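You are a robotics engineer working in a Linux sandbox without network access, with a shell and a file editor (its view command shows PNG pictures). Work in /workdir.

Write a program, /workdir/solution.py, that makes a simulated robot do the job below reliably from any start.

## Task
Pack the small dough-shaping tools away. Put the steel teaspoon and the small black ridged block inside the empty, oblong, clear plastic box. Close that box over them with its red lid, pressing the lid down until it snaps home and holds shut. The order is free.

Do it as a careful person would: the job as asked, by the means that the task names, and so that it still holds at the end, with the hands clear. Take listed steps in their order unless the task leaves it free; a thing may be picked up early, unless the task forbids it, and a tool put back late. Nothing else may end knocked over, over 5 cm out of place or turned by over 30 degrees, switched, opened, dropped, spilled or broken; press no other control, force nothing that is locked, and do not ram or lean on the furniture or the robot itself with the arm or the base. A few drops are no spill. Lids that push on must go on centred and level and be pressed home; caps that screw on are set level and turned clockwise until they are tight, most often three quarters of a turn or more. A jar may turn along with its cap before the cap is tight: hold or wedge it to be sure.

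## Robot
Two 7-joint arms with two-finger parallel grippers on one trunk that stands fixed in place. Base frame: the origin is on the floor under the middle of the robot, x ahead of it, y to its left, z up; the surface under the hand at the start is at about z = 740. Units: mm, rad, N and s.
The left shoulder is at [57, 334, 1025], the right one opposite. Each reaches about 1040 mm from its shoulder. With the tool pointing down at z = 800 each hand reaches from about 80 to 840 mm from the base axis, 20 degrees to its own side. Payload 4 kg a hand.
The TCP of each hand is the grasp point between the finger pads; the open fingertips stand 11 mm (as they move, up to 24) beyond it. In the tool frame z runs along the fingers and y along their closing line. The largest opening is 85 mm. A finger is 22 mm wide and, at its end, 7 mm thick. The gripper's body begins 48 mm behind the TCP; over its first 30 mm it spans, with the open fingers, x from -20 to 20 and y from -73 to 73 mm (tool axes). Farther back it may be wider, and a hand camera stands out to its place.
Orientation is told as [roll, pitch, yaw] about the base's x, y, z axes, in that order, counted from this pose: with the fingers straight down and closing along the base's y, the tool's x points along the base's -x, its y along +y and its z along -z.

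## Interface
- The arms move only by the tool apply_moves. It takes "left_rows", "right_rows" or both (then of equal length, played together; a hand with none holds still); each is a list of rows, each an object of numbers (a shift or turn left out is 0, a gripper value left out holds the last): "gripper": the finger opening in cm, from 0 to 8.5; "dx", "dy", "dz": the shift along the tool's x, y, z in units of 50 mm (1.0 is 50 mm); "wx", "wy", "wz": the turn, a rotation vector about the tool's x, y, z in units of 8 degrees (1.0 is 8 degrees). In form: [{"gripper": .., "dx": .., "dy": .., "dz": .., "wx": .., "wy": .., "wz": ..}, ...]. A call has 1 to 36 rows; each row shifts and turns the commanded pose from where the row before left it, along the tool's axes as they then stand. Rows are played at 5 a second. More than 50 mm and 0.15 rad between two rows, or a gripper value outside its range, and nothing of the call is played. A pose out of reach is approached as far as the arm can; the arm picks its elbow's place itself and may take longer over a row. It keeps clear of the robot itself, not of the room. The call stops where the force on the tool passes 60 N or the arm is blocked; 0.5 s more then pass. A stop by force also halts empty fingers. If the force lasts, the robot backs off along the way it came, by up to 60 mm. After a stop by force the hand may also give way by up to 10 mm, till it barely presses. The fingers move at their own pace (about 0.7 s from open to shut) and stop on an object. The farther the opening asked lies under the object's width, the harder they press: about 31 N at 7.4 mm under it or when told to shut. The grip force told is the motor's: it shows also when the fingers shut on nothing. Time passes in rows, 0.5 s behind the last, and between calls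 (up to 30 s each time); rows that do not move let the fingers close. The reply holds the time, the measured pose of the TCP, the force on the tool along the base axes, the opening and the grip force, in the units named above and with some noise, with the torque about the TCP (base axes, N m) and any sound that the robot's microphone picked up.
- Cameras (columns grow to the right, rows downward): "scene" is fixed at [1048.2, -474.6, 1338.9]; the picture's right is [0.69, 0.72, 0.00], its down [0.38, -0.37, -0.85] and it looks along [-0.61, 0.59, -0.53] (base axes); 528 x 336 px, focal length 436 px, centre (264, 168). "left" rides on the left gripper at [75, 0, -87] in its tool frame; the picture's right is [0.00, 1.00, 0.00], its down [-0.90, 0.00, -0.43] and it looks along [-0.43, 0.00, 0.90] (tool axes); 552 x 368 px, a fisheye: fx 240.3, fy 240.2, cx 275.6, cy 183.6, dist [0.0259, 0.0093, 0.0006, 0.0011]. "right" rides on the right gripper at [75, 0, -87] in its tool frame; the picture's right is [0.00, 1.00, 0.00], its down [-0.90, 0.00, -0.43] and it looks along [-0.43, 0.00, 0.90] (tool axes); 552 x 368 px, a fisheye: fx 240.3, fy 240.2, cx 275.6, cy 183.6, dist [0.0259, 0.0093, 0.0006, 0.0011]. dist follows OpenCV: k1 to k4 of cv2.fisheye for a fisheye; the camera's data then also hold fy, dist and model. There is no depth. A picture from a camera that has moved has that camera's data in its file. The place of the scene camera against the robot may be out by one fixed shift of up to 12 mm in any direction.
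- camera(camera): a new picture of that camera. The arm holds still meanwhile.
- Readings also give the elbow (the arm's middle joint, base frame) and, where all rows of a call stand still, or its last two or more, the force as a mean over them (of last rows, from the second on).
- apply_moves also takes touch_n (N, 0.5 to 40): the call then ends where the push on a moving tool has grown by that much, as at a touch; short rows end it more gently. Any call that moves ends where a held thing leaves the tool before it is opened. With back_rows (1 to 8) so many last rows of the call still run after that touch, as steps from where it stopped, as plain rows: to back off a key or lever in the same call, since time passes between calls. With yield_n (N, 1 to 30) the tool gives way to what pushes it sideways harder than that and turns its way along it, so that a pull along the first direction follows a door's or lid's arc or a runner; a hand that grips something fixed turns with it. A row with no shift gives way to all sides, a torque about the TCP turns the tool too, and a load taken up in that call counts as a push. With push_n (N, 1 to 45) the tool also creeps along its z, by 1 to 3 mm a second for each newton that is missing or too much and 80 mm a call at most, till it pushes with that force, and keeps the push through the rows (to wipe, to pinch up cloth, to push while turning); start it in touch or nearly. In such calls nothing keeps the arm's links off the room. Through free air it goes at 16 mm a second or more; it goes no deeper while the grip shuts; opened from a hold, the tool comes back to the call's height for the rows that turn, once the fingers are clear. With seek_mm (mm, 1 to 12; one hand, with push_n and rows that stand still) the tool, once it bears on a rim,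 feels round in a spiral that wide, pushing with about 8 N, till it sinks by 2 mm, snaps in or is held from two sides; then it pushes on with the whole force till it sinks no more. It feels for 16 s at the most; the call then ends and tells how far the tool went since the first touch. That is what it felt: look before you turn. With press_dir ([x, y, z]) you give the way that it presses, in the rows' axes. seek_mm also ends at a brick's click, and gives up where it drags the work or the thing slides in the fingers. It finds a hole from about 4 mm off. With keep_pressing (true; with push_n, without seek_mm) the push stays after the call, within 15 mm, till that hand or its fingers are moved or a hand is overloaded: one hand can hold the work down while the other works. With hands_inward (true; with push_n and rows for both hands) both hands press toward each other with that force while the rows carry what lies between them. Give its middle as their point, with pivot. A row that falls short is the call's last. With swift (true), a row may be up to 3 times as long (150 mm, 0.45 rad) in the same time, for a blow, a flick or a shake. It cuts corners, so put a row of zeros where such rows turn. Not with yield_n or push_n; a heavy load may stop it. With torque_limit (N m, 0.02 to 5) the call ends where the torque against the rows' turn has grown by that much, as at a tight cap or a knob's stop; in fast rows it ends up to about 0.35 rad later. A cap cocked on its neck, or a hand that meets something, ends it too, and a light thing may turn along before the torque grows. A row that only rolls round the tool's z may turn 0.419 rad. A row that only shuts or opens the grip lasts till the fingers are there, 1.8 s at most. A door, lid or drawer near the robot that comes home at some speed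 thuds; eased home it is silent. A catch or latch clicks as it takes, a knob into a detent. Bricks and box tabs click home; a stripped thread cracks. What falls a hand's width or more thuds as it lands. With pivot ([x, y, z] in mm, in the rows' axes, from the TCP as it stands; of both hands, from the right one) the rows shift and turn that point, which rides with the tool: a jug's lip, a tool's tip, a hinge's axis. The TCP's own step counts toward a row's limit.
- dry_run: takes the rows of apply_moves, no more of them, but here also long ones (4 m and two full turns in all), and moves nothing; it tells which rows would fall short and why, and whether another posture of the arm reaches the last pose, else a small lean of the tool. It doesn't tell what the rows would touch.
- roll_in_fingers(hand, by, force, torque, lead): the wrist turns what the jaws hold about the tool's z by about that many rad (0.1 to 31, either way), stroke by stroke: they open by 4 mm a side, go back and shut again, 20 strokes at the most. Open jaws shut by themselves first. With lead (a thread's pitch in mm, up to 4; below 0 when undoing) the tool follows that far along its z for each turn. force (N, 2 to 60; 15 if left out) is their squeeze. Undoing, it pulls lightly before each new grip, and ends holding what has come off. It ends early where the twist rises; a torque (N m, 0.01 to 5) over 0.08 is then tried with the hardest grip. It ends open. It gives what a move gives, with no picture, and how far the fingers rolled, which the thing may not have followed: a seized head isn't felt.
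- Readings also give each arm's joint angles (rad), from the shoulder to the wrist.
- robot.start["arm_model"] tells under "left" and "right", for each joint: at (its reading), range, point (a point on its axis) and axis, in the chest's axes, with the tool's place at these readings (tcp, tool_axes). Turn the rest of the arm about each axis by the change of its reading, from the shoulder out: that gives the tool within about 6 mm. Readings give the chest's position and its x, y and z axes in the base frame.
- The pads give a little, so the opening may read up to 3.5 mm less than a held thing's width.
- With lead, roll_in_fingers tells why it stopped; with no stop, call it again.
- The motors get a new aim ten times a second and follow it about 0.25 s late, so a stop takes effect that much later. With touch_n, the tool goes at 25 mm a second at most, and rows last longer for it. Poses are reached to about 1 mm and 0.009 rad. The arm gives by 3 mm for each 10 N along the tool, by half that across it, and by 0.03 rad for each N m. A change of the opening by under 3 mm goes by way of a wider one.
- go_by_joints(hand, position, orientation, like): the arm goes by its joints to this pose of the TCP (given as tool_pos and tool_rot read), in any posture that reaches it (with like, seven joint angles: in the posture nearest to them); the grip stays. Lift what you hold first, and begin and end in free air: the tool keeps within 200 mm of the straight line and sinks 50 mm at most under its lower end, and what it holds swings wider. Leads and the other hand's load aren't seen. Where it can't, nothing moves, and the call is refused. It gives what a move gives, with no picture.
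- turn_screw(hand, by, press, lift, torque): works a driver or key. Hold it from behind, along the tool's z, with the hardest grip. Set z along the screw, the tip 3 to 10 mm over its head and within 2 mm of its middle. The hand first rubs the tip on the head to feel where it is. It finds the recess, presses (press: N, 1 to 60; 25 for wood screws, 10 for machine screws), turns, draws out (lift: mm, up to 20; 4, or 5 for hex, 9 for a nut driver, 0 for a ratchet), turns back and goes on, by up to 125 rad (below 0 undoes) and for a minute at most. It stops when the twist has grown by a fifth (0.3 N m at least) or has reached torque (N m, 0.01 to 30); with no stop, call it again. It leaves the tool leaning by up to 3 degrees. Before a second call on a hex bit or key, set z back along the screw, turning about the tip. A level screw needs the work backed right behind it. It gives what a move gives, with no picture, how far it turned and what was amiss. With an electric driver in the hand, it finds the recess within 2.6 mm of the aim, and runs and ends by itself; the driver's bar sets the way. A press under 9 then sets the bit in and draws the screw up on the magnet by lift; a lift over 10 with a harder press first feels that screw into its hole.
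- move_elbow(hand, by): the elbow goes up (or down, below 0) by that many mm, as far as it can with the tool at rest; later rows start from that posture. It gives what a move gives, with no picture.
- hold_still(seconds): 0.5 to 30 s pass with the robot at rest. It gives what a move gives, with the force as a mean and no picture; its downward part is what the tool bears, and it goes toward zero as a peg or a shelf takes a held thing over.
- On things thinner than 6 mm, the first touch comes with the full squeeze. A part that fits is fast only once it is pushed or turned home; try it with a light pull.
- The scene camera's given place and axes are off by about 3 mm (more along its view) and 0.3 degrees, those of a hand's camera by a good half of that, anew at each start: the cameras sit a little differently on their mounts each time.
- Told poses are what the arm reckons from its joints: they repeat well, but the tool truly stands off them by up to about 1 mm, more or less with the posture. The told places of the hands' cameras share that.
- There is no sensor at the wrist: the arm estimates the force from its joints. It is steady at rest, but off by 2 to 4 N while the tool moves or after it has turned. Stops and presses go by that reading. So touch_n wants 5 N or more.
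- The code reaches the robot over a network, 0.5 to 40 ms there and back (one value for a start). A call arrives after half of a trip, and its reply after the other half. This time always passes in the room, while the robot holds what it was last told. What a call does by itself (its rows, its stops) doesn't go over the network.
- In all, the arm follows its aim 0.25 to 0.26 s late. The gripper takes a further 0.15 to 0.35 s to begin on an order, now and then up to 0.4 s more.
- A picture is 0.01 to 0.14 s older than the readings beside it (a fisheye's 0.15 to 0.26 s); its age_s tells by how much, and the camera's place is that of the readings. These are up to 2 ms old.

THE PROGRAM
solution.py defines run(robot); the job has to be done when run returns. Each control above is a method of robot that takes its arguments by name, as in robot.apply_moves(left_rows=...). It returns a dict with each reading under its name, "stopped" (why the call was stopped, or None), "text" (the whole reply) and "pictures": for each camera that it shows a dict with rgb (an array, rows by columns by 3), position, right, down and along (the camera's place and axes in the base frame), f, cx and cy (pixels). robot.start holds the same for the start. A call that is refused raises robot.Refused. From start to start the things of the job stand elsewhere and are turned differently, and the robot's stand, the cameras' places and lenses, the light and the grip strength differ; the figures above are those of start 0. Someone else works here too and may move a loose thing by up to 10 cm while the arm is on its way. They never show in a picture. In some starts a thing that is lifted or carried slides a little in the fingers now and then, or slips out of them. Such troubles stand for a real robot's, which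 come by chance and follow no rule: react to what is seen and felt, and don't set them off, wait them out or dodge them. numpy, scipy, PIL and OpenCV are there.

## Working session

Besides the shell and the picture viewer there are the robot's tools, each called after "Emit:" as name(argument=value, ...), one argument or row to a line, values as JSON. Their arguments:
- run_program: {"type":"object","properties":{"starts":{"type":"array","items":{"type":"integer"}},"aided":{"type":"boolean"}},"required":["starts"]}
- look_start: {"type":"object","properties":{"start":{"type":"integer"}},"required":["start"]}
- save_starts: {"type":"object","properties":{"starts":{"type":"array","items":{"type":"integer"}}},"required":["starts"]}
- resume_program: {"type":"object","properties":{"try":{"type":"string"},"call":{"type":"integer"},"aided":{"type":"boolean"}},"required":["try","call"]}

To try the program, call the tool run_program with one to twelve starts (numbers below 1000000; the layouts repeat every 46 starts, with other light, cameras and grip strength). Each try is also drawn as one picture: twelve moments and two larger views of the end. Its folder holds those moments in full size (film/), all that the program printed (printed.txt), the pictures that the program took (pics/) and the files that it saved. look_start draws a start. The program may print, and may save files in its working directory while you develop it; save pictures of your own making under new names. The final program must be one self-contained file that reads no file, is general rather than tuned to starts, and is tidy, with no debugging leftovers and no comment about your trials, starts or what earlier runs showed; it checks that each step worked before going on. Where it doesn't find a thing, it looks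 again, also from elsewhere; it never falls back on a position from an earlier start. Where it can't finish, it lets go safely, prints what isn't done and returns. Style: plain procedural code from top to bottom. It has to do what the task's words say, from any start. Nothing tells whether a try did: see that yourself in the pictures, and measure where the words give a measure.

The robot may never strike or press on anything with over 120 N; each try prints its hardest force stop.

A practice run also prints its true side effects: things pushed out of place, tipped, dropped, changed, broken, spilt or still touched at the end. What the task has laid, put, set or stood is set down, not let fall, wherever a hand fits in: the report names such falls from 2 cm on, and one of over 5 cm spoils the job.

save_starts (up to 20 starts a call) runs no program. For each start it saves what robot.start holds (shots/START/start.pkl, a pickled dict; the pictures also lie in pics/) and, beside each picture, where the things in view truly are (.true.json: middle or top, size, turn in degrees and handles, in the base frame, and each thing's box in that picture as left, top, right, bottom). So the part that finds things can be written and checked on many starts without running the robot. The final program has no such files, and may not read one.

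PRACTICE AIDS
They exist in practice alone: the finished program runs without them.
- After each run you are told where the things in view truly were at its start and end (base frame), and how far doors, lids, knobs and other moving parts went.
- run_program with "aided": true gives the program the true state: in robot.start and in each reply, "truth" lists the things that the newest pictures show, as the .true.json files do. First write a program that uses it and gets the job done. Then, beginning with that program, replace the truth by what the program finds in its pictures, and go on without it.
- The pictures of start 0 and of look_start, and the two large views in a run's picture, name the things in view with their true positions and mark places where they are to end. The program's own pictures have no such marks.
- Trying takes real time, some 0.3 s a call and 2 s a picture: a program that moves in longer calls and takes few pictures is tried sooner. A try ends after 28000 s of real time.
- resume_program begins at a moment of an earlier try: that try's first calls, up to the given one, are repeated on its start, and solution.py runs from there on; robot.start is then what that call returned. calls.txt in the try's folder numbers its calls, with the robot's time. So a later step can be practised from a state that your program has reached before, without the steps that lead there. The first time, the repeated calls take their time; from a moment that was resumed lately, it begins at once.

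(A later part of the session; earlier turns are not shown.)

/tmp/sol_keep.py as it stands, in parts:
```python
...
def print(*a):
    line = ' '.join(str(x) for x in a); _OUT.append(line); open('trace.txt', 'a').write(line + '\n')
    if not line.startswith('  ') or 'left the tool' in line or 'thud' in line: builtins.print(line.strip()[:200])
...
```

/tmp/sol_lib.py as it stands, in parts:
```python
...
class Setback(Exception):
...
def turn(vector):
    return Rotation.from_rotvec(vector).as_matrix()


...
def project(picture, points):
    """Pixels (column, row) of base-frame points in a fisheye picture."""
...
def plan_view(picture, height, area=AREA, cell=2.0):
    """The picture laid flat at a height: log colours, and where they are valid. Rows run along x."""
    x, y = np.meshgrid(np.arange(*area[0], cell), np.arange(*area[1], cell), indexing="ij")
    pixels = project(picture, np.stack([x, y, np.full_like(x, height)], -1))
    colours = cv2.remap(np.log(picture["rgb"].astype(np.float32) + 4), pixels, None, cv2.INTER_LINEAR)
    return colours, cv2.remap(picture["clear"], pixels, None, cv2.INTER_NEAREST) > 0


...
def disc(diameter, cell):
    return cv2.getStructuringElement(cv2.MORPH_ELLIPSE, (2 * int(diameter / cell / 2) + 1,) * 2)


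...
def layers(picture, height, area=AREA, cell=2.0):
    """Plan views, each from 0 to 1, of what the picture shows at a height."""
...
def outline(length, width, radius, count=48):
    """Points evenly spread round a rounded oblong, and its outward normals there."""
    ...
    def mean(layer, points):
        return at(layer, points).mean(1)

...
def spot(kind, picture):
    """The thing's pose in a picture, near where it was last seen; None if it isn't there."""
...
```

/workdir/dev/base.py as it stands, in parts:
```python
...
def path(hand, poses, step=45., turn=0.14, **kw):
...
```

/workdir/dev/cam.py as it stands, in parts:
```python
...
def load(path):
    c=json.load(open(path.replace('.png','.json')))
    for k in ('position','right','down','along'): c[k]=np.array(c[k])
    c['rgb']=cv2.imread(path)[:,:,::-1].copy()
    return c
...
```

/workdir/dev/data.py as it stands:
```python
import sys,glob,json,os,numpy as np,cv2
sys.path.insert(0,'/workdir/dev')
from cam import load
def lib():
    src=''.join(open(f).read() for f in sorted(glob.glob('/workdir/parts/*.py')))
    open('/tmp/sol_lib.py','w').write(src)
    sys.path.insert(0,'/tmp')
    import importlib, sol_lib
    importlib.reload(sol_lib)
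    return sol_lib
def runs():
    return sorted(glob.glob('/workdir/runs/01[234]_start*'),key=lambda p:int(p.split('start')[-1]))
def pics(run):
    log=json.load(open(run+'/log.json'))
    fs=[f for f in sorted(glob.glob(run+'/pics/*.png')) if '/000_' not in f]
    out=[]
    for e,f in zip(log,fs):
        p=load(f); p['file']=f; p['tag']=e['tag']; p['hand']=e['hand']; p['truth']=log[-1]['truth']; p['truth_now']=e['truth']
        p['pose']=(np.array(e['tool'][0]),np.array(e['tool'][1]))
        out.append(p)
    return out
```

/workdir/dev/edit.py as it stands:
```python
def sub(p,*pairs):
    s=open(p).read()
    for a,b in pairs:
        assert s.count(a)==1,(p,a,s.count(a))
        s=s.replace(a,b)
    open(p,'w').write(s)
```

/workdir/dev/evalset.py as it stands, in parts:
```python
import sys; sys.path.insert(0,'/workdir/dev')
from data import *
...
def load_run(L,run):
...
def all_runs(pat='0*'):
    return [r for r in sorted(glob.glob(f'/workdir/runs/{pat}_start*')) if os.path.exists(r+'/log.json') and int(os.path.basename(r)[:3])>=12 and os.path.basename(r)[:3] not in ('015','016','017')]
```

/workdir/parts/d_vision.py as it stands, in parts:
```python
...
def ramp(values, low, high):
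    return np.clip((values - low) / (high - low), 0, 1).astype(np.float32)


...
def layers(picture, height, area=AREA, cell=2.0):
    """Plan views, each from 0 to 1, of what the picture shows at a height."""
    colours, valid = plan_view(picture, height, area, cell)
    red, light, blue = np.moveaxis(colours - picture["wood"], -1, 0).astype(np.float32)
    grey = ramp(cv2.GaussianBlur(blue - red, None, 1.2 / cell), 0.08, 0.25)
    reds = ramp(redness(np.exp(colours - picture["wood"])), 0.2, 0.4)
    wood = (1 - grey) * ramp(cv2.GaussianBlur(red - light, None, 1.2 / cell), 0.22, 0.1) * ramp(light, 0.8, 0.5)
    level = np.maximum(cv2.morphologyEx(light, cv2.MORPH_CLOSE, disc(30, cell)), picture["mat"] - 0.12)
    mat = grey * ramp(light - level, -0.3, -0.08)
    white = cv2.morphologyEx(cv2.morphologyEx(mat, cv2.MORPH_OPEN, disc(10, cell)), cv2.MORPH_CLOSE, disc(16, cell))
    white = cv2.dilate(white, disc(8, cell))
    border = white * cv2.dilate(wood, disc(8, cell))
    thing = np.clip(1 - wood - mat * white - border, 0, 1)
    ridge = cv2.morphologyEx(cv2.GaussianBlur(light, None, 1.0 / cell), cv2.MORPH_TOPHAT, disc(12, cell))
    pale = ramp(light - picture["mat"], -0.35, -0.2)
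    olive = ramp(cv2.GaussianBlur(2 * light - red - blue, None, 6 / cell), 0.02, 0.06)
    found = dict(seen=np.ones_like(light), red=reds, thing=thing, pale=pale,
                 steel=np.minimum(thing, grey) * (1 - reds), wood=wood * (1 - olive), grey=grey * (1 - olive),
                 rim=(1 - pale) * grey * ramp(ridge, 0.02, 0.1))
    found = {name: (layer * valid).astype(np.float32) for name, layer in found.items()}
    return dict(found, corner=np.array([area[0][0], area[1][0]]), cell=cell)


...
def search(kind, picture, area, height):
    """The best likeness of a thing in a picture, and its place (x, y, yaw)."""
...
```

View /tmp/m.png

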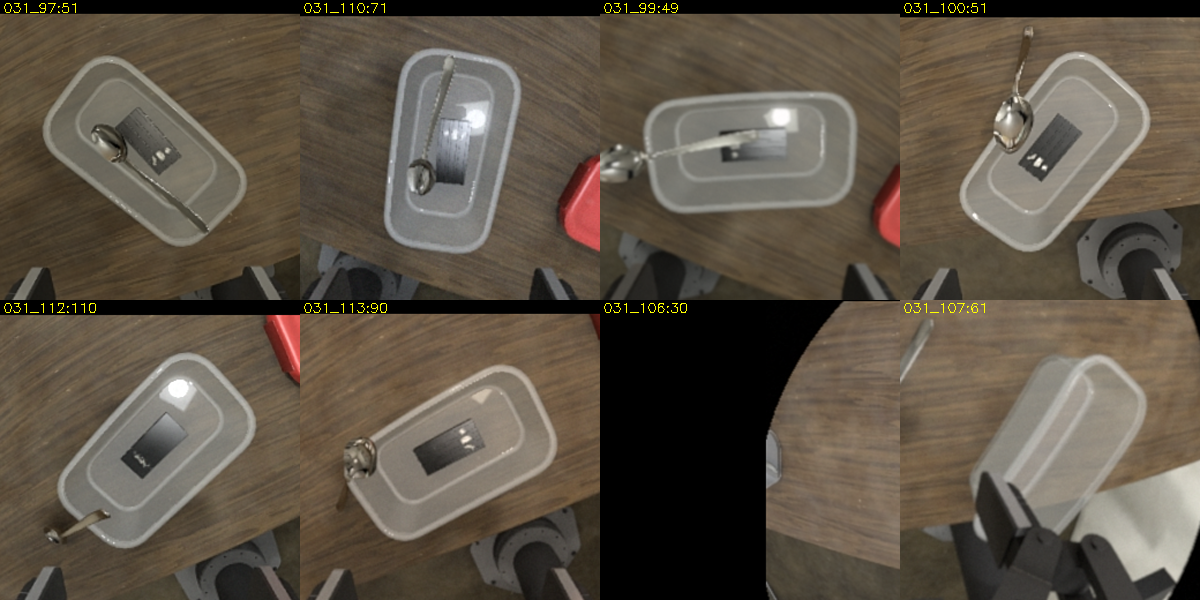

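```bash
cd /workdir && cat > dev/show_rim.py <<'EOF'
import sys; sys.path.insert(0,'/workdir/dev')
from evalset import *
L=lib(); rows=[]
for a in sys.argv[1:]:
    run,n=a.split(':'); run=run.replace('_','_start')
    p=min(load_run(L,'/workdir/runs/'+run),key=lambda p:abs(p['n']-int(n)))
    x,y,z=p['truth']['box']['centre']; area=((x-150,x+150),(y-150,y+150))
    c,valid=L.plan_view(p,L.RIM-12,area,1.0)
    light=cv2.GaussianBlur(c[...,1],None,0.7)
    bh=cv2.morphologyEx(light,cv2.MORPH_BLACKHAT,L.disc(9,1.0)); th=cv2.morphologyEx(light,cv2.MORPH_TOPHAT,L.disc(13,1.0))
    g=lambda v:np.dstack([np.clip(v*255,0,255).astype(np.uint8)]*3)
    ims=[np.clip(np.exp(c)-4,0,255).astype(np.uint8)[:,:,::-1],g(bh*2.5),g(th*2.5)]
    rows.append(np.hstack(ims))
if len(rows)%2: rows.append(rows[0]*0)
cv2.imwrite('/tmp/m.png',np.vstack([np.hstack(rows[i:i+2]) for i in range(0,len(rows),2)]))
EOF
python dev/show_rim.py 031_97:51 031_110:71 031_99:49 031_100:51 031_112:110 031_113:90
```

```text
(no output)
```

View /tmp/m.png

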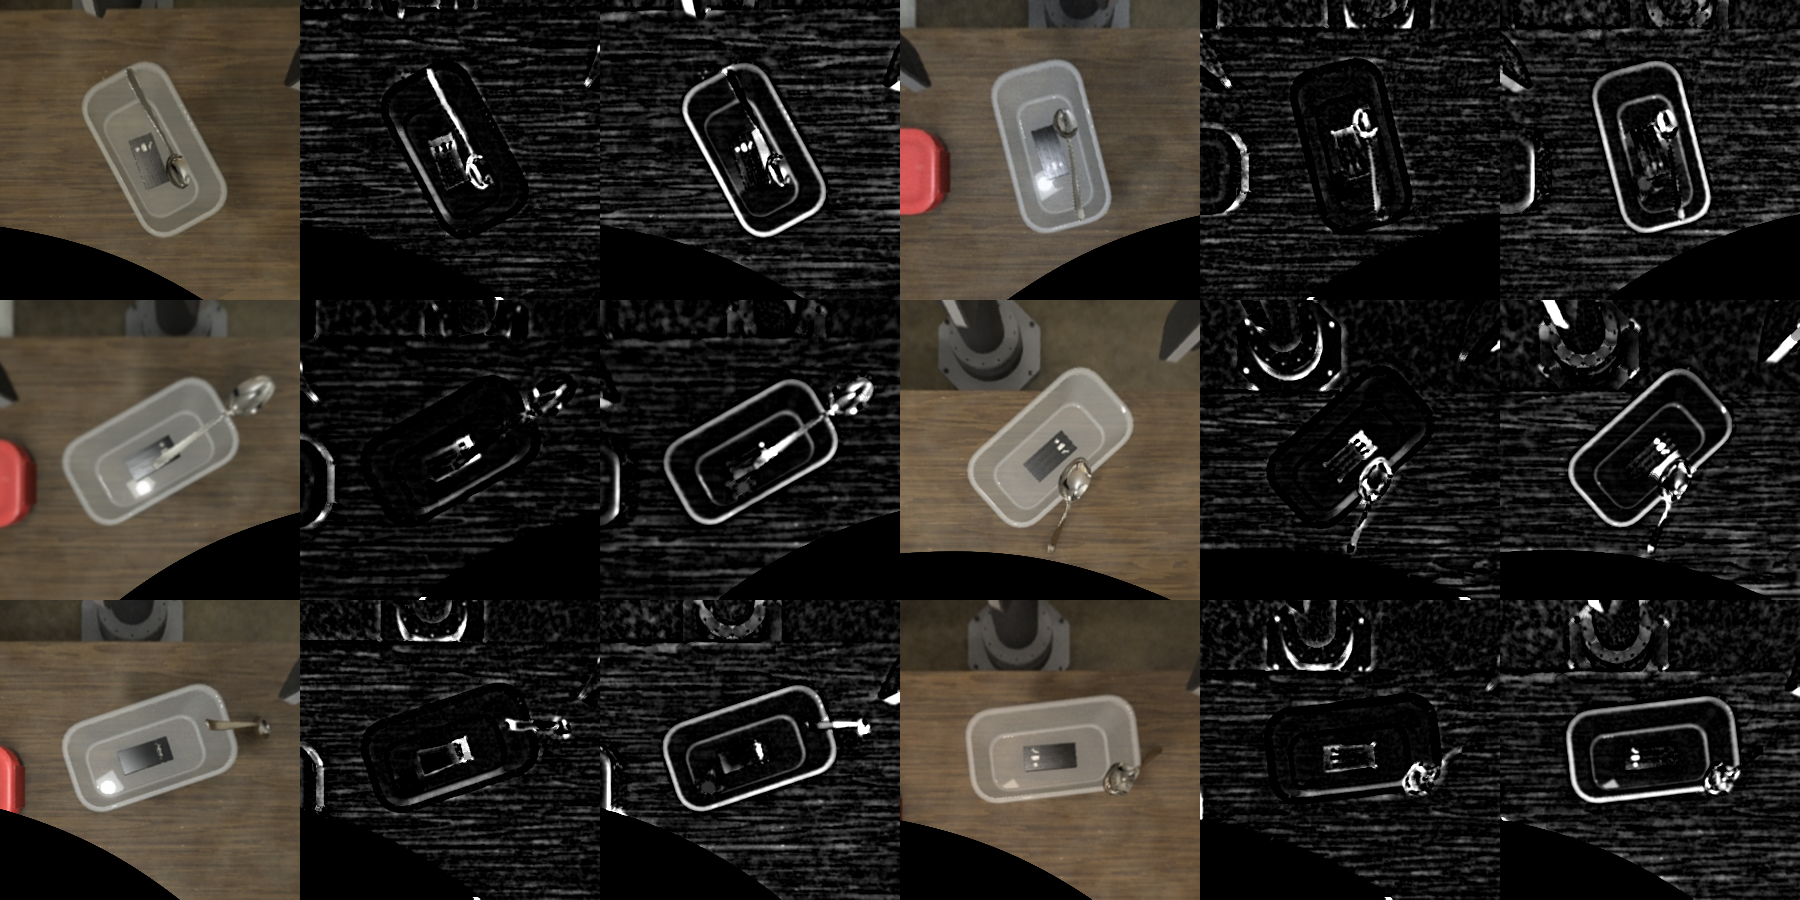

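```bash
cd /workdir && cat > dev/t_rim.py <<'EOF'
import sys,time; sys.path.insert(0,'/workdir/dev')
from evalset import *
from multiprocessing import Pool
from scipy import ndimage
import pickle
cv2.setNumThreads(1)
L=lib()
def job(r):
    out=[]
    for p in load_run(L,r):
        T=p['truth']
        if p['held'] or not p['things'] or len(T)<4 or T['lid']['centre'][2]>780 or 'box' not in p['things']: continue
        c=np.r_[T['box']['centre'][:2],801.]
        off=c-p['position']; d=np.linalg.norm(off)
        R=p['pose'][1]; s=R.T@off/d
        if abs(d-210)>25 or np.linalg.norm(s-np.array([-.2,0,1])/1.02)>0.15: continue
        L.state['things']={'box':(c,L.turn(L.UP*np.radians(T['box']['yaw'])))}
        b=L.spot('box',p)
        if b is None: continue
        pts,nrm=(np.c_[v,np.zeros(220)] for v in L.outline(*L.SHAPE['box'],220))
        ring=b[0]+(pts-np.arange(5,17,1.)[:,None,None]*nrm)@b[1].T
        px=L.project(p,ring)
        col=cv2.remap(np.log(p['rgb'].astype(np.float32)+4),px,None,cv2.INTER_LINEAR)
        clear=cv2.remap(p['clear'],px,None,cv2.INTER_NEAREST)
        sp=T['spoon']
        out.append(dict(id=p['run'][:3]+'_'+p['run'][9:],n=p['n'],col=col,clear=clear,box=b,spoon=sp,ring=ring,eye=p['position']))
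    return out
if __name__=='__main__':
    with Pool(2) as P: R=sum(P.map(job,all_runs(*sys.argv[1:]),1),[])
    pickle.dump(R,open('/tmp/rim.pkl','wb')); print(len(R))
EOF
time python dev/t_rim.py '0[23]*'
cat > dev/t_rim2.py <<'EOF'
import pickle,numpy as np,cv2,collections
from scipy import ndimage
R=pickle.load(open('/tmp/rim.pkl','rb'))
def odd(r,a=3,b=8):
    col=cv2.GaussianBlur(r['col'],None,0.6)[a:b].mean(-1)
    d=np.abs(col-ndimage.median_filter(col,(1,35),mode='wrap'))*r['clear'][a:b]
    return d.mean(0)
pos=[r for r in R if r['spoon']['centre'][2]>772]; neg=[r for r in R if r['spoon']['centre'][2]<=772]
print(len(pos),len(neg))
for r in pos: o=odd(r); i=o.argmax(); print(r['id'],r['n'],'%.2f'%o.max(),i,r['ring'][5,i].round(),r['spoon']['centre'])
v=np.array([odd(r).max() for r in neg]); print(np.percentile(v,[10,50,75,90,95,99]).round(2))
print([(neg[i]['id'],neg[i]['n'],round(float(v[i]),2)) for i in np.argsort(-v)[:25]])
EOF
python dev/t_rim2.py
```

```text
507
18 489
031_100 51 1.34 38 [615. 266. 801.] [649.0, 266.0, 786.0]
031_100 77 1.27 38 [615. 266. 801.] [649.0, 266.0, 786.0]
031_100 97 1.20 38 [615. 266. 801.] [649.0, 266.0, 786.0]
031_100 117 1.30 38 [615. 266. 801.] [649.0, 266.0, 786.0]
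031_100 135 1.25 38 [615. 266. 801.] [649.0, 266.0, 786.0]
031_100 165 1.21 38 [616. 265. 801.] [649.0, 266.0, 786.0]
031_110 71 0.34 215 [770. -23. 801.] [716.0, -35.0, 776.0]
031_110 163 0.32 215 [770. -21. 801.] [716.0, -35.0, 776.0]
031_112 110 0.13 132 [739. -22. 801.] [667.0, 111.0, 786.0]
031_112 160 0.12 132 [738. -22. 801.] [667.0, 111.0, 786.0]
031_112 245 0.13 131 [739. -24. 801.] [667.0, 111.0, 786.0]
031_113 90 0.51 68 [637. 150. 801.] [620.0, 184.0, 786.0]
031_97 51 0.50 203 [668.  62. 801.] [715.0, 89.0, 777.0]
031_97 165 0.50 203 [668.  61. 801.] [715.0, 89.0, 777.0]
031_99 49 0.25 144 [694. -41. 801.] [626.0, 12.0, 792.0]
031_99 83 0.35 143 [695. -44. 801.] [626.0, 12.0, 792.0]
031_99 133 0.31 142 [696. -45. 801.] [626.0, 12.0, 792.0]
031_99 149 0.34 144 [694. -42. 801.] [626.0, 12.0, 792.0]
[0.04 0.06 0.09 0.24 0.36 0.69]
[('030_63', 106, 1.01), ('026_17', 80, 0.95), ('028_50', 110, 0.82), ('028_50', 106, 0.77), ('028_48', 182, 0.7), ('028_48', 174, 0.69), ('028_48', 170, 0.65), ('027_21', 260, 0.65), ('028_50', 108, 0.64), ('026_14', 69, 0.63), ('028_48', 190, 0.62), ('028_48', 216, 0.62), ('028_48', 220, 0.61), ('028_67', 55, 0.55), ('027_21', 292, 0.54), ('027_19', 85, 0.47), ('030_62', 104, 0.46), ('027_21', 55, 0.45), ('028_56', 122, 0.43), ('027_19', 110, 0.4), ('027_21', 116, 0.39), ('023_3', 149, 0.39), ('027_22', 74, 0.38), ('030_60', 109, 0.37), ('027_21', 228, 0.37)]
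real	1m51.787s
user	3m36.042s
sys	0m2.844s
```

```bash
cd /workdir && cat > dev/t_rim2.py <<'EOF'
import pickle,numpy as np,cv2,collections
from scipy import ndimage
R=pickle.load(open('/tmp/rim.pkl','rb'))
pos=[r for r in R if r['spoon']['centre'][2]>772]; neg=[r for r in R if r['spoon']['centre'][2]<=772]
def odd(r,a=0,b=8):
    col=cv2.GaussianBlur(r['col'],None,0.6)
    d=col-ndimage.median_filter(col,(1,35,1),mode='wrap')
    return (np.abs(d.mean(-1))+2*np.abs(d[...,0]-d[...,2]))*r['clear']
seen=set(); rows=[]
for r in pos+[neg[i] for i in np.argsort([-odd(r)[3:8].mean(0).max() for r in neg])[:24]]:
    if r['id'] in seen: continue
    seen.add(r['id'])
    im=np.vstack([np.clip(np.exp(r['col'])-4,0,255)[...,::-1],np.dstack([np.clip(odd(r)*400,0,255)]*3)]).astype(np.uint8)
    im=cv2.resize(im,None,fx=5,fy=2.5); cv2.putText(im,f"{r['id']}:{r['n']}",(2,12),0,0.45,(0,255,255)); rows.append(im); rows.append(im[:3]*0+90)
cv2.imwrite('/tmp/m.png',np.vstack(rows))
EOF
python dev/t_rim2.py
```

```text
(no output)
```

View /tmp/m.png

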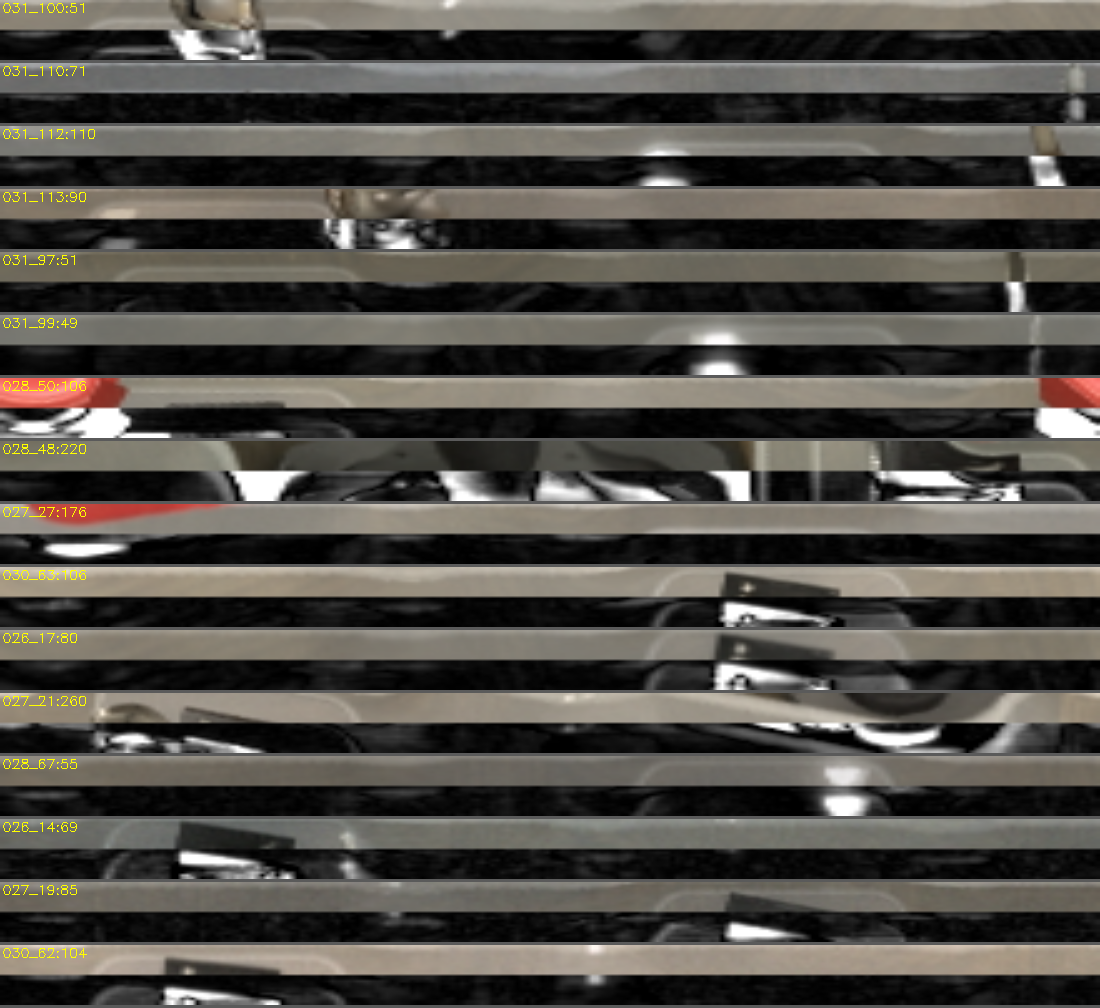

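```bash
cd /workdir && cat > dev/t_rim2.py <<'EOF'
import pickle,numpy as np,cv2,collections
from scipy import ndimage
R=pickle.load(open('/tmp/rim.pkl','rb'))
pos=[r for r in R if r['spoon']['centre'][2]>772]; neg=[r for r in R if r['spoon']['centre'][2]<=772]
def odd(r,a,b,w,q):
    col=r['col'][a:b]
    d=col-ndimage.median_filter(col,(1,45,1),mode='wrap')
    o=(np.abs(d.mean(-1))+2*np.abs(d[...,0]-d[...,2]))*r['clear'][a:b]
    return np.percentile(ndimage.maximum_filter1d(o,w,axis=1,mode='wrap'),q,axis=0)
for a,b,w,q in [(0,12,5,0),(0,12,5,15),(1,11,5,0),(0,10,5,0),(0,12,7,0)]:
    print(a,b,w,q)
    print('  ',[(r['id'][4:],round(float(odd(r,a,b,w,q).max()),2),int(odd(r,a,b,w,q).argmax())) for r in pos])
    v=np.array([odd(r,a,b,w,q).max() for r in neg]); print('  ',np.percentile(v,[10,50,75,90,95,99]).round(2))
    print('  ',[(neg[i]['id'],neg[i]['n'],round(float(v[i]),2)) for i in np.argsort(-v)[:22]])
EOF
python dev/t_rim2.py
```

```text
0 12 5 0
   [('100', 0.92, 36), ('100', 0.86, 37), ('100', 1.18, 36), ('100', 0.95, 36), ('100', 1.23, 38), ('100', 1.41, 38), ('110', 0.29, 213), ('110', 0.25, 213), ('112', 0.43, 206), ('112', 0.45, 208), ('112', 0.5, 208), ('113', 0.61, 67), ('97', 0.6, 201), ('97', 0.56, 202), ('99', 0.14, 205), ('99', 0.12, 205), ('99', 0.13, 206), ('99', 0.15, 206)]
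   [0.06 0.07 0.09 0.13 0.29 0.54]
   [('028_50', 110, 1.9), ('028_50', 106, 1.72), ('028_48', 220, 1.06), ('028_48', 182, 0.72), ('027_21', 260, 0.55), ('028_48', 170, 0.54), ('028_67', 82, 0.51), ('028_48', 174, 0.49), ('028_48', 190, 0.48), ('027_21', 292, 0.46), ('027_24', 120, 0.45), ('027_24', 118, 0.44), ('028_67', 80, 0.43), ('027_21', 116, 0.4), ('027_21', 228, 0.39), ('027_21', 80, 0.38), ('027_21', 276, 0.34), ('027_21', 308, 0.33), ('028_48', 216, 0.33), ('027_21', 180, 0.32), ('027_21', 164, 0.32), ('027_21', 212, 0.3)]
0 12 5 15
   [('100', 1.0, 37), ('100', 1.32, 38), ('100', 1.2, 36), ('100', 1.12, 37), ('100', 1.42, 38), ('100', 1.55, 38), ('110', 0.35, 213), ('110', 0.27, 213), ('112', 0.49, 208), ('112', 0.54, 208), ('112', 0.54, 206), ('113', 0.8, 67), ('97', 0.61, 200), ('97', 0.61, 202), ('99', 0.22, 205), ('99', 0.25, 141), ('99', 0.22, 205), ('99', 0.25, 142)]
   [0.07 0.09 0.11 0.18 0.37 0.73]
   [('028_50', 110, 2.5), ('028_50', 106, 2.13), ('028_48', 220, 1.18), ('028_48', 182, 0.83), ('028_50', 108, 0.76), ('028_48', 174, 0.72), ('028_48', 170, 0.71), ('028_48', 190, 0.7), ('026_17', 80, 0.68), ('027_21', 292, 0.66), ('027_21', 260, 0.62), ('027_24', 120, 0.6), ('028_67', 82, 0.56), ('028_48', 216, 0.55), ('027_24', 118, 0.55), ('027_21', 228, 0.5), ('027_21', 80, 0.45), ('027_21', 116, 0.45), ('028_67', 80, 0.45), ('026_14', 69, 0.41), ('027_21', 276, 0.4), ('027_21', 308, 0.38)]
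1 11 5 0
   [('100', 0.92, 36), ('100', 0.86, 37), ('100', 1.18, 36), ('100', 0.95, 36), ('100', 1.23, 38), ('100', 1.52, 38), ('110', 0.31, 213), ('110', 0.25, 213), ('112', 0.43, 205), ('112', 0.45, 208), ('112', 0.5, 208), ('113', 0.79, 67), ('97', 0.6, 201), ('97', 0.56, 202), ('99', 0.22, 205), ('99', 0.19, 141), ('99', 0.21, 205), ('99', 0.19, 142)]
   [0.06 0.08 0.09 0.16 0.3  0.54]
   [('028_50', 110, 2.32), ('028_50', 106, 1.72), ('028_48', 220, 1.06), ('028_48', 182, 0.72), ('027_21', 260, 0.55), ('028_48', 170, 0.54), ('028_67', 82, 0.54), ('027_21', 228, 0.5), ('027_21', 292, 0.5), ('028_48', 174, 0.49), ('028_48', 190, 0.48), ('027_24', 118, 0.45), ('027_24', 120, 0.45), ('027_21', 116, 0.44), ('028_67', 80, 0.43), ('027_21', 80, 0.4), ('026_17', 80, 0.37), ('027_21', 276, 0.34), ('027_21', 308, 0.33), ('028_48', 216, 0.33), ('027_21', 180, 0.32), ('027_27', 226, 0.32)]
0 10 5 0
   [('100', 0.92, 36), ('100', 1.24, 38), ('100', 1.18, 36), ('100', 1.07, 37), ('100', 1.23, 38), ('100', 1.41, 38), ('110', 0.38, 213), ('110', 0.26, 213), ('112', 0.43, 205), ('112', 0.45, 208), ('112', 0.5, 208), ('113', 0.79, 67), ('97', 0.6, 201), ('97', 0.56, 202), ('99', 0.14, 205), ('99', 0.12, 205), ('99', 0.13, 206), ('99', 0.15, 206)]
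   [0.06 0.08 0.09 0.15 0.3  0.65]
   [('028_50', 110, 2.6), ('028_50', 106, 2.38), ('028_48', 220, 1.06), ('028_50', 108, 1.0), ('028_48', 182, 0.72), ('027_21', 292, 0.64), ('027_21', 260, 0.57), ('028_48', 170, 0.54), ('028_67', 82, 0.54), ('027_21', 228, 0.5), ('028_48', 174, 0.49), ('028_48', 190, 0.48), ('027_24', 118, 0.45), ('027_24', 120, 0.45), ('028_67', 80, 0.43), ('027_21', 80, 0.4), ('027_21', 116, 0.4), ('027_27', 202, 0.35), ('027_27', 226, 0.34), ('027_21', 276, 0.34), ('027_21', 308, 0.33), ('028_48', 216, 0.33)]
0 12 7 0
   [('100', 0.92, 35), ('100', 0.86, 36), ('100', 1.18, 35), ('100', 0.95, 35), ('100', 1.23, 37), ('100', 1.41, 37), ('110', 0.29, 212), ('110', 0.25, 212), ('112', 0.43, 205), ('112', 0.45, 207), ('112', 0.5, 207), ('113', 0.61, 66), ('97', 0.6, 200), ('97', 0.56, 201), ('99', 0.14, 204), ('99', 0.12, 204), ('99', 0.13, 205), ('99', 0.15, 205)]
   [0.06 0.08 0.09 0.13 0.3  0.54]
   [('028_50', 110, 1.9), ('028_50', 106, 1.72), ('028_48', 220, 1.06), ('028_48', 182, 0.72), ('027_21', 260, 0.57), ('028_48', 170, 0.54), ('028_67', 82, 0.54), ('028_48', 174, 0.49), ('028_48', 190, 0.48), ('027_21', 292, 0.46), ('027_24', 118, 0.45), ('027_24', 120, 0.45), ('028_67', 80, 0.43), ('027_21', 116, 0.43), ('027_21', 80, 0.4), ('027_21', 228, 0.39), ('027_21', 276, 0.34), ('027_21', 308, 0.33), ('027_21', 212, 0.33), ('028_48', 216, 0.33), ('027_21', 148, 0.32), ('027_21', 180, 0.32)]
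```

```bash
cd /workdir && cat > dev/t_green.py <<'EOF'
import sys; sys.path.insert(0,'/workdir/dev')
from evalset import *
L=lib(); rows=[]
for a,c in (('031_97:89',(971,565)),('031_99:73',(934,515)),('031_113:114',(924,616)),('031_110:109',(980,515)),('031_97:33',None),('031_110:55',None)):
    run,n=a.split(':'); run=run.replace('_','_start')
    p=min(load_run(L,'/workdir/runs/'+run),key=lambda p:abs(p['n']-int(n)))
    x,y=c or p['truth']['spoon']['centre'][:2]; area=((x-110,x+110),(y-110,y+110))
    col,valid=L.plan_view(p,747,area,2.0); v=L.layers(p,747,area)
    red,light,blue=np.moveaxis(col-p['wood'],-1,0).astype(np.float32)
    gr=cv2.GaussianBlur(2*light-red-blue,None,1.0)
    g=lambda v:np.dstack([np.clip(v*255,0,255).astype(np.uint8)]*3)
    ims=[np.clip(np.exp(col)-4,0,255).astype(np.uint8)[:,:,::-1],g(v['steel']),g(gr*3+0.2)]
    print(a,p['n'],np.percentile(gr[v['steel']>0.7],[5,25,50,75,95]).round(2))
    rows.append(cv2.resize(np.hstack(ims),None,fx=2,fy=2))
cv2.imwrite('/tmp/m.png',np.vstack([np.hstack(rows[i:i+2]) for i in range(0,len(rows),2)]))
EOF
python dev/t_green.py
```

```text
031_97:89 89 [-0.11 -0.07 -0.03  0.05  0.19]
031_99:73 73 [-0.11 -0.09 -0.05  0.05  0.18]
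031_113:114 114 [-0.07 -0.05 -0.    0.1   0.22]
031_110:109 109 [-0.09 -0.05 -0.01  0.05  0.21]
031_97:33 32 [-0.09 -0.07 -0.06 -0.04 -0.02]
031_110:55 56 [-0.06 -0.05 -0.04 -0.03 -0.  ]
```

View /tmp/m.png

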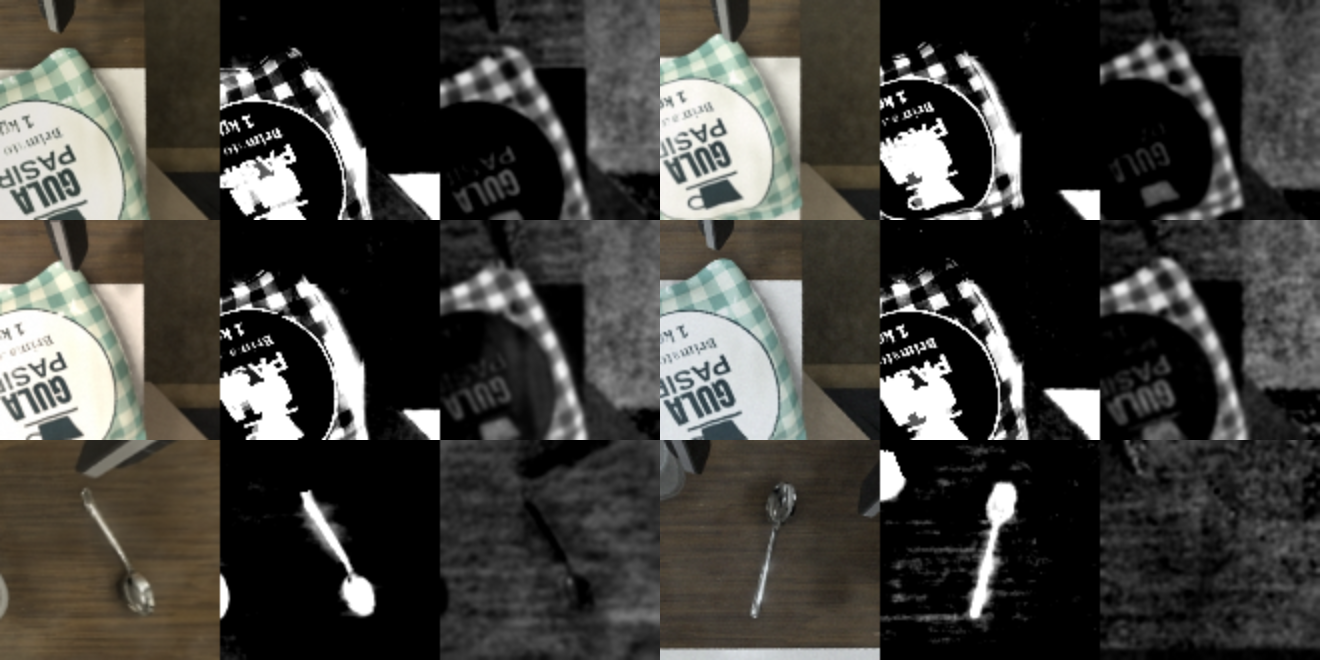

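```bash
cd /workdir && cp -r parts parts_bak_031 && python - <<'EOF'
import sys; sys.path.insert(0,'dev')
from edit import sub
sub('parts/d_vision.py',
('''    olive = ramp(cv2.GaussianBlur(2 * light - red - blue, None, 6 / cell), 0.02, 0.06)
''','''    greenness = cv2.GaussianBlur(2 * light - red - blue, None, 6 / cell)
    olive, green = ramp(greenness, 0.02, 0.06), ramp(greenness, 0.05, 0.09)
'''),
('''                 steel=np.minimum(thing, grey) * (1 - reds), wood=wood * (1 - olive), grey=grey * (1 - olive),
                 rim=(1 - pale) * grey * ramp(ridge, 0.02, 0.1))''',
'''                 steel=np.minimum(thing, grey) * (1 - reds) * (1 - green), wood=wood * (1 - olive),
                 grey=grey * (1 - olive), rim=(1 - pale) * grey * ramp(ridge, 0.02, 0.1))'''))
EOF
cat > dev/t_false.py <<'EOF'
# best false score anywhere on the table, with the true thing masked out
import sys,time; sys.path.insert(0,'/workdir/dev')
from evalset import *
from multiprocessing import Pool
cv2.setNumThreads(1)
L=lib()
def job(r):
    out=[]; P=list(load_run(L,r)); edge=P[5]['truth']['lid']['centre'][0]-178 if 'lid' in P[5]['truth'] else 500
    L.near_edge=lambda:edge
    for p in P:
        T=p['truth']
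        if p['held'] or len(T)<4 or T['lid']['centre'][2]>780 or p['pose'][0][2]<920 : continue
        L.state['things']={k:(np.r_[T[k]['centre'][:2],L.HEIGHT[k]],L.turn(L.UP*np.radians(T[k]['yaw']))) for k in ('box','lid')}
        for k in L.TOOLS:
            sc,pl=L.search(k,p,L.AREA,747.)
            if pl is not None: out.append((k,sc,np.hypot(*(pl[:2]-T[k]['centre'][:2]))<20,p['run'][:3]+'_'+p['run'][9:]+':'+str(p['n']),pl[:2].round()))
    return out
if __name__=='__main__':
    with Pool(2) as P: R=sum(P.map(job,all_runs(*sys.argv[1:]),1),[])
    for k in L.TOOLS:
        print(k,len(R)//2,[(r[3],round(r[1],2),r[4].tolist()) for r in sorted((r for r in R if r[0]==k and not r[2]),key=lambda r:-r[1])[:10]])
EOF
time python dev/t_false.py '031'; time python dev/t_tool.py '0[23]*'
```

```text
block 284 [('031_99:83', 0.91, [577.0, 75.0]), ('031_99:149', 0.91, [578.0, 74.0]), ('031_99:133', 0.91, [577.0, 75.0]), ('031_99:55', 0.9, [571.0, 59.0]), ('031_99:57', 0.89, [590.0, 100.0]), ('031_116:14', 0.75, [975.0, 208.0]), ('031_93:62', 0.75, [673.0, 160.0]), ('031_112:217', 0.75, [660.0, 142.0]), ('031_93:60', 0.73, [682.0, 168.0]), ('031_97:14', 0.72, [1027.0, 213.0])]
spoon 284 [('031_97:115', 0.62, [559.0, -287.0]), ('031_99:67', 0.6, [940.0, 527.0]), ('031_106:54', 0.58, [956.0, 589.0]), ('031_92:84', 0.57, [678.0, 613.0]), ('031_107:14', 0.57, [1045.0, 587.0]), ('031_112:195', 0.57, [958.0, -196.0]), ('031_97:147', 0.56, [563.0, -296.0]), ('031_100:157', 0.56, [937.0, 577.0]), ('031_97:69', 0.55, [563.0, -286.0]), ('031_113:108', 0.55, [938.0, 642.0])]
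block 853 false top: 031_99:83 0.91 [-140.   -5.    3.] | 031_99:133 0.90 [-140.   -4.    3.] | 031_99:49 0.90 [-140.   -4.    4.] | 031_99:55 0.89 [-130.  -18.    2.] | 031_99:51 0.88 [-143.  -22.    9.]
  close low: 029_49:64 0.79 [-2.  0.  4.] | 031_106:36 0.82 [ 1. -0.  6.] | 029_49:48 0.82 [-4.  2. -0.] | 027_27:60 0.83 [-0. -0. -3.] | 023_3:67 0.84 [ 2.  1. -5.] | 023_3:46 0.84 [ 1.  2. -4.]
  n 203 mean [-0.4  0.3 -0.3] sd [1.7 1.7 2.7] max [5.3 7.  6.2]
spoon 828 false top: 028_56:91 0.45 [-152. -133. -104.] | 030_57:16 0.43 [-20.  -4.   3.] | 029_49:28 0.42 [-109.  154.  162.] | 028_55:28 0.42 [-17.   1.   8.] | 026_11:16 0.40 [-20.  -2.  -0.]
  close low: 031_112:114 0.00 [  45.   -1. -153.] | 031_113:94 0.00 [ 6. 25. 75.] | 031_100:55 0.27 [ 20. -21. -21.] | 031_100:53 0.33 [  9.  -4. 163.] | 028_53:53 0.68 [ 3. -2. -0.] | 022_3:17 0.70 [ 1. -0.  2.]
  n 180 mean [ 0.2 -0.2 -0.1] sd [1.7 1.5 1.3] max [5.3 3.5 3.4]
real	2m33.566s
user	4m33.171s
sys	0m28.704s

real	2m15.708s
user	4m2.689s
sys	0m22.980s
```

```bash
cd /workdir && cat > dev/t_survey.py <<'EOF'
# first survey: best true and best false score for each tool
import sys,time; sys.path.insert(0,'/workdir/dev')
from evalset import *
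from multiprocessing import Pool
import itertools
cv2.setNumThreads(1)
L=lib()
def job(r):
    P=list(itertools.islice(load_run(L,r),7)); T=P[-1]['truth']; out=[]
    if len(T)<4: return out
    L.state['things']={}
    for k in L.TOOLS:
        t=f=(0,None)
        for p in P[:6]:
            sc,pl=L.search(k,p,L.AREA,747.)
            if pl is None: continue
            s=sc-0.0003*np.linalg.norm(pl[:2]-p['position'][:2])
            if np.hypot(*(pl[:2]-T[k]['centre'][:2]))<25: t=max(t,(sc,s),key=lambda v:v[0])
            else: f=max(f,(sc,s,pl[:2].round().tolist(),p['n']),key=lambda v:v[0])
        out.append((k,P[0]['run'][:3]+'_'+P[0]['run'][9:],t,f))
    return out
if __name__=='__main__':
    with Pool(2) as P: R=sum(P.map(job,all_runs(*sys.argv[1:]),1),[])
    for k in L.TOOLS:
        Q=[r for r in R if r[0]==k]; print(k,len(Q))
        print(' low true',[(r[1],round(r[2][0],2)) for r in sorted(Q,key=lambda r:r[2][0])[:8]])
        print(' high false',[(r[1],round(r[3][0],2),r[3][2:],'true %.2f'%r[2][0]) for r in sorted(Q,key=lambda r:-r[3][0])[:8]])
        print(' least margin',[(r[1],round(r[2][1]-r[3][1],2)) for r in sorted((r for r in Q if r[2][1] and r[3][1]),key=lambda r:r[2][1]-r[3][1])[:6]])
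EOF
time python dev/t_survey.py '0[23]*'
cat > /tmp/x.py <<'EOF'
import sys; sys.path.insert(0,'/workdir/dev')
from evalset import *
L=lib()
for a,c in (('031_97:89',(971,565)),('031_99:73',(934,515)),('031_113:114',(924,616)),('031_110:109',(980,515)),('031_112:148',(980,566)),('031_100:81',(970,583))):
    run,n=a.split(':'); run=run.replace('_','_start')
    p=min(load_run(L,'/workdir/runs/'+run),key=lambda p:abs(p['n']-int(n))); L.state['things']={}
    print(a,L.search('spoon',p,((c[0]-220,c[0]+220),(c[1]-220,c[1]+220)),747.))
EOF
python /tmp/x.py
```

```text
block 69
 low true [('029_49', 0.92), ('022_3', 0.92), ('023_3', 0.93), ('030_68', 0.96), ('027_22', 0.97), ('026_6', 0.97), ('031_92', 0.97), ('030_63', 0.97)]
 high false [('031_116', 0.75, ([975.0, 208.0], 14), 'true 0.99'), ('028_54', 0.73, ([976.0, 210.0], 14), 'true 1.00'), ('031_97', 0.72, ([1027.0, 213.0], 14), 'true 0.98'), ('027_18', 0.71, ([1029.0, 462.0], 14), 'true 1.00'), ('031_92', 0.71, ([971.0, 522.0], 14), 'true 0.97'), ('026_8', 0.71, ([975.0, 519.0], 14), 'true 1.00'), ('027_46', 0.71, ([966.0, 518.0], 14), 'true 0.99'), ('028_53', 0.71, ([973.0, 463.0], 14), 'true 0.99')]
 least margin [('031_116', np.float64(0.2)), ('026_6', np.float64(0.23)), ('027_21', np.float64(0.23)), ('027_46', np.float64(0.23)), ('028_52', np.float64(0.23)), ('022_25', np.float64(0.23))]
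spoon 69
 low true [('029_49', 0), ('023_2', 0.81), ('026_14', 0.87), ('028_69', 0.87), ('023_25', 0.87), ('028_48', 0.87), ('026_15', 0.88), ('027_22', 0.88)]
 high false [('028_55', 0.67, ([1040.0, 526.0], 14), 'true 0.98'), ('027_28', 0.64, ([1046.0, 529.0], 14), 'true 0.99'), ('023_4', 0.62, ([1041.0, 527.0], 14), 'true 0.91'), ('026_9', 0.59, ([1042.0, 528.0], 14), 'true 0.94'), ('022_9', 0.59, ([1042.0, 527.0], 14), 'true 0.96'), ('030_59', 0.59, ([1036.0, 46.0], 14), 'true 0.99'), ('028_50', 0.58, ([1040.0, 526.0], 14), 'true 0.89'), ('031_107', 0.57, ([1045.0, 587.0], 14), 'true 0.89')]
 least margin [('028_48', np.float64(0.29)), ('023_4', np.float64(0.33)), ('031_107', np.float64(0.34)), ('028_50', np.float64(0.35)), ('028_55', np.float64(0.37)), ('030_61', np.float64(0.4))]
031_97:89 (0.5017406344413757, array([9.81616903e+02, 5.72526506e+02, 4.63467806e-01]))
031_99:73 (0.5554150342941284, array([9.33852123e+02, 5.18991267e+02, 4.56336499e-01]))
031_113:114 (0.5304147005081177, array([960.78176702, 437.74978935,   3.73065927]))
031_110:109 (0.5527398586273193, array([1018.34862666,  338.13143873,    3.72889088]))
031_112:148 (0.4750667214393616, array([1018.95562186,  389.35652423,    3.7646136 ]))
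031_100:81 (0.557582437992096, array([969.22646194, 584.43451737,   3.38026452]))
real	4m58.488s
user	9m31.703s
sys	0m16.410s
```

```bash
cd /workdir && head -12 runs/031_start106/trace.txt | cut -c1-160; sed -n 18,28p runs/031_start106/calls.txt | cut -c1-260; ls runs/031_start106 runs/034_start106; python - <<'EOF'
import json
L=json.load(open('runs/031_start106/log.json'))
for e in L[5:12]: print(e['n'],e['hand'],[round(v) for v in e['pos']],{k:(v['centre'],v['yaw']) for k,v in e['truth'].items() if k in('food box','teaspoon')})
EOF
grep -h "spot box" runs/030_start*/trace.txt | awk '{print}' | head -0; for r in runs/02[2-9]_* runs/030_*; do python - "$r" <<'EOF'
import sys,re,json,numpy as np
r=sys.argv[1]
try: L=json.load(open(r+'/log.json'))
except: sys.exit()
tr=open(r+'/trace.txt').read() if __import__('os').path.exists(r+'/trace.txt') else ''
prev=None
for e in L:
    b=e['truth'].get('food box')
    if not b: continue
    c=np.array(b['centre'][:2])
    if prev is not None and np.linalg.norm(c-prev[1])>30:
        own=[int(m) for m in re.findall(r'#(\d+) shifted (?:box|lid)',tr)]
        if not any(prev[0]<=m<=e['n']+8 for m in own): print(r,prev[0],e['n'],c-prev[1],'yaw',b['yaw']-prev[2], 'FAULT' in tr)
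    prev=(e.get('n'),c,b['yaw'])
EOF
done
```

```text
  #15 survey box at [663.3 164.2 801. ] yaw 73 err [0.3 0.2] -0.1 truez 770.0 tilt 0
  #15 survey lid at [ 681.  -218.3  753. ] yaw -90 err [1.  1.7] -0.1 truez 753.0 tilt 3
  #15 survey spoon at [557.3 331.9 747. ] yaw -21 err [-1.7  1.9] -0.7 truez 747.0 tilt 0
  #15 survey block at [827.2   7.3 747. ] yaw 114 err [3.2 4.3] 3.1 truez 746.0 tilt 0
  #15 edge 504.0
  #15 plan spoon ('left', 0.0, 0, 0)
  #17 spot spoon at [561.2 329.2 747. ] yaw -21 err [ 2.2 -0.8] -1.3 truez 747.0 tilt 0
  #21 touch_down None z 765.7 w 36.0
  #22 grip left spoon 6.4
FAULT #23 drop spoon rim at gap -13
While putting the spoon and the block in the box: the left hand stopped short: the held thing left the tool (injected)
  #30 spot lid at [ 680.4 -218.4  753. ] yaw -90 err [0.4 1.6] -0.4 truez 753.0 tilt 3
18 51.7 s apply_moves
19 53.1 s apply_moves
20 54.2 s apply_moves
21 56.1 s apply_moves
22 57.5 s apply_moves
23 59.0 s apply_moves
24 62.1 s apply_moves
25 63.2 s apply_moves
26 64.4 s apply_moves
27 65.7 s apply_moves
28 68.5 s apply_moves
runs/031_start106:
calls.txt
film
film.png
log.json
pics
printed.txt
solution.py
trace.txt

runs/034_start106:
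calls.txt
film
film.png
pics
printed.txt
solution.py
15 left [820, 300, 1000] {'teaspoon': ([559.0, 330.0, 747.0], -20.0), 'food box': ([663.0, 164.0, 770.0], 73.0)}
17 left [552, 334, 858] {'teaspoon': ([559.0, 330.0, 747.0], -20.0), 'food box': ([663.0, 164.0, 770.0], 73.0)}
30 right [648, -224, 873] {'teaspoon': ([634.0, 223.0, 751.0], 65.0), 'food box': ([639.0, 222.0, 770.0], 73.0)}
34 left [631, 173, 920] {'teaspoon': ([634.0, 223.0, 751.0], 65.0), 'food box': ([639.0, 222.0, 770.0], 73.0)}
36 left [790, 22, 851] {'teaspoon': ([634.0, 223.0, 751.0], 65.0), 'food box': ([639.0, 222.0, 770.0], 73.0)}
38 left [644, 157, 859] {'teaspoon': ([634.0, 223.0, 751.0], 65.0), 'food box': ([639.0, 222.0, 770.0], 73.0)}
40 left [646, 160, 858] {'teaspoon': ([634.0, 223.0, 751.0], 65.0), 'food box': ([639.0, 222.0, 770.0], 73.0)}
runs/022_start9 17 27 [75. 27.] yaw -1.0 False
```

```bash
cd /workdir && for r in 031_start107 031_start113 022_start9; do echo == $r; python - runs/$r <<'EOF'
import sys,json,numpy as np
L=json.load(open(sys.argv[1]+'/log.json')); prev=None
for e in L:
    b=e['truth'].get('food box')
    if b and (prev is None or np.linalg.norm(np.subtract(b['centre'],prev))>4): print(e.get('n'),b['centre'],b['yaw'],e.get('held') and e['held'][0]); prev=b['centre']
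EOF
grep -h "shifted\|grip \|FAULT\|END" runs/$r/trace.txt runs/$r/printed.txt 2>/dev/null| cut -c1-130 | head -20; done
```

```text
== 031_start107
3 [700.0, 212.0, 770.0] -34.0 None
29 [693.0, 112.0, 770.0] -33.0 None
  #21 grip left spoon 6.3
FAULT #22 drop spoon rim at gap -25
  #49 shifted spoon [30. 30.  0.] box shift [0. 0. 0.]
  #61 shifted spoon [30. 15.  0.] box shift [0. 0. 0.]
  #68 grip left spoon 6.3
  #91 shifted block [-165.  -45.    0.] box shift [0. 0. 0.]
  #98 grip left block 59.8
END clock 182.9 calls 111 cpu 23
FAULT #22 drop spoon rim at gap -25
END clock 182.9 calls 111 cpu 23
== 031_start113
3 [581.0, 190.0, 770.0] -83.0 None
27 [607.0, 95.0, 770.0] -83.0 None
  #21 grip left block 60.0
  #60 grip left block 60.7
  #78 grip left spoon 6.4
FAULT #79 drop spoon rim at gap 1
  #142 shifted spoon [-210.  -90.    0.] box shift [0. 0. 0.]
  #175 shifted spoon [-285.  -60.    0.] box shift [0. 0. 0.]
END clock 301.5 calls 186 cpu 48
FAULT #79 drop spoon rim at gap 1
END clock 301.5 calls 186 cpu 48
== 022_start9
3 [891.0, -56.0, 770.0] 41.0 None
27 [966.0, -29.0, 770.0] 40.0 None
END clock 77.8 calls 28 cpu 32
END clock 77.8 calls 28 cpu 32
```

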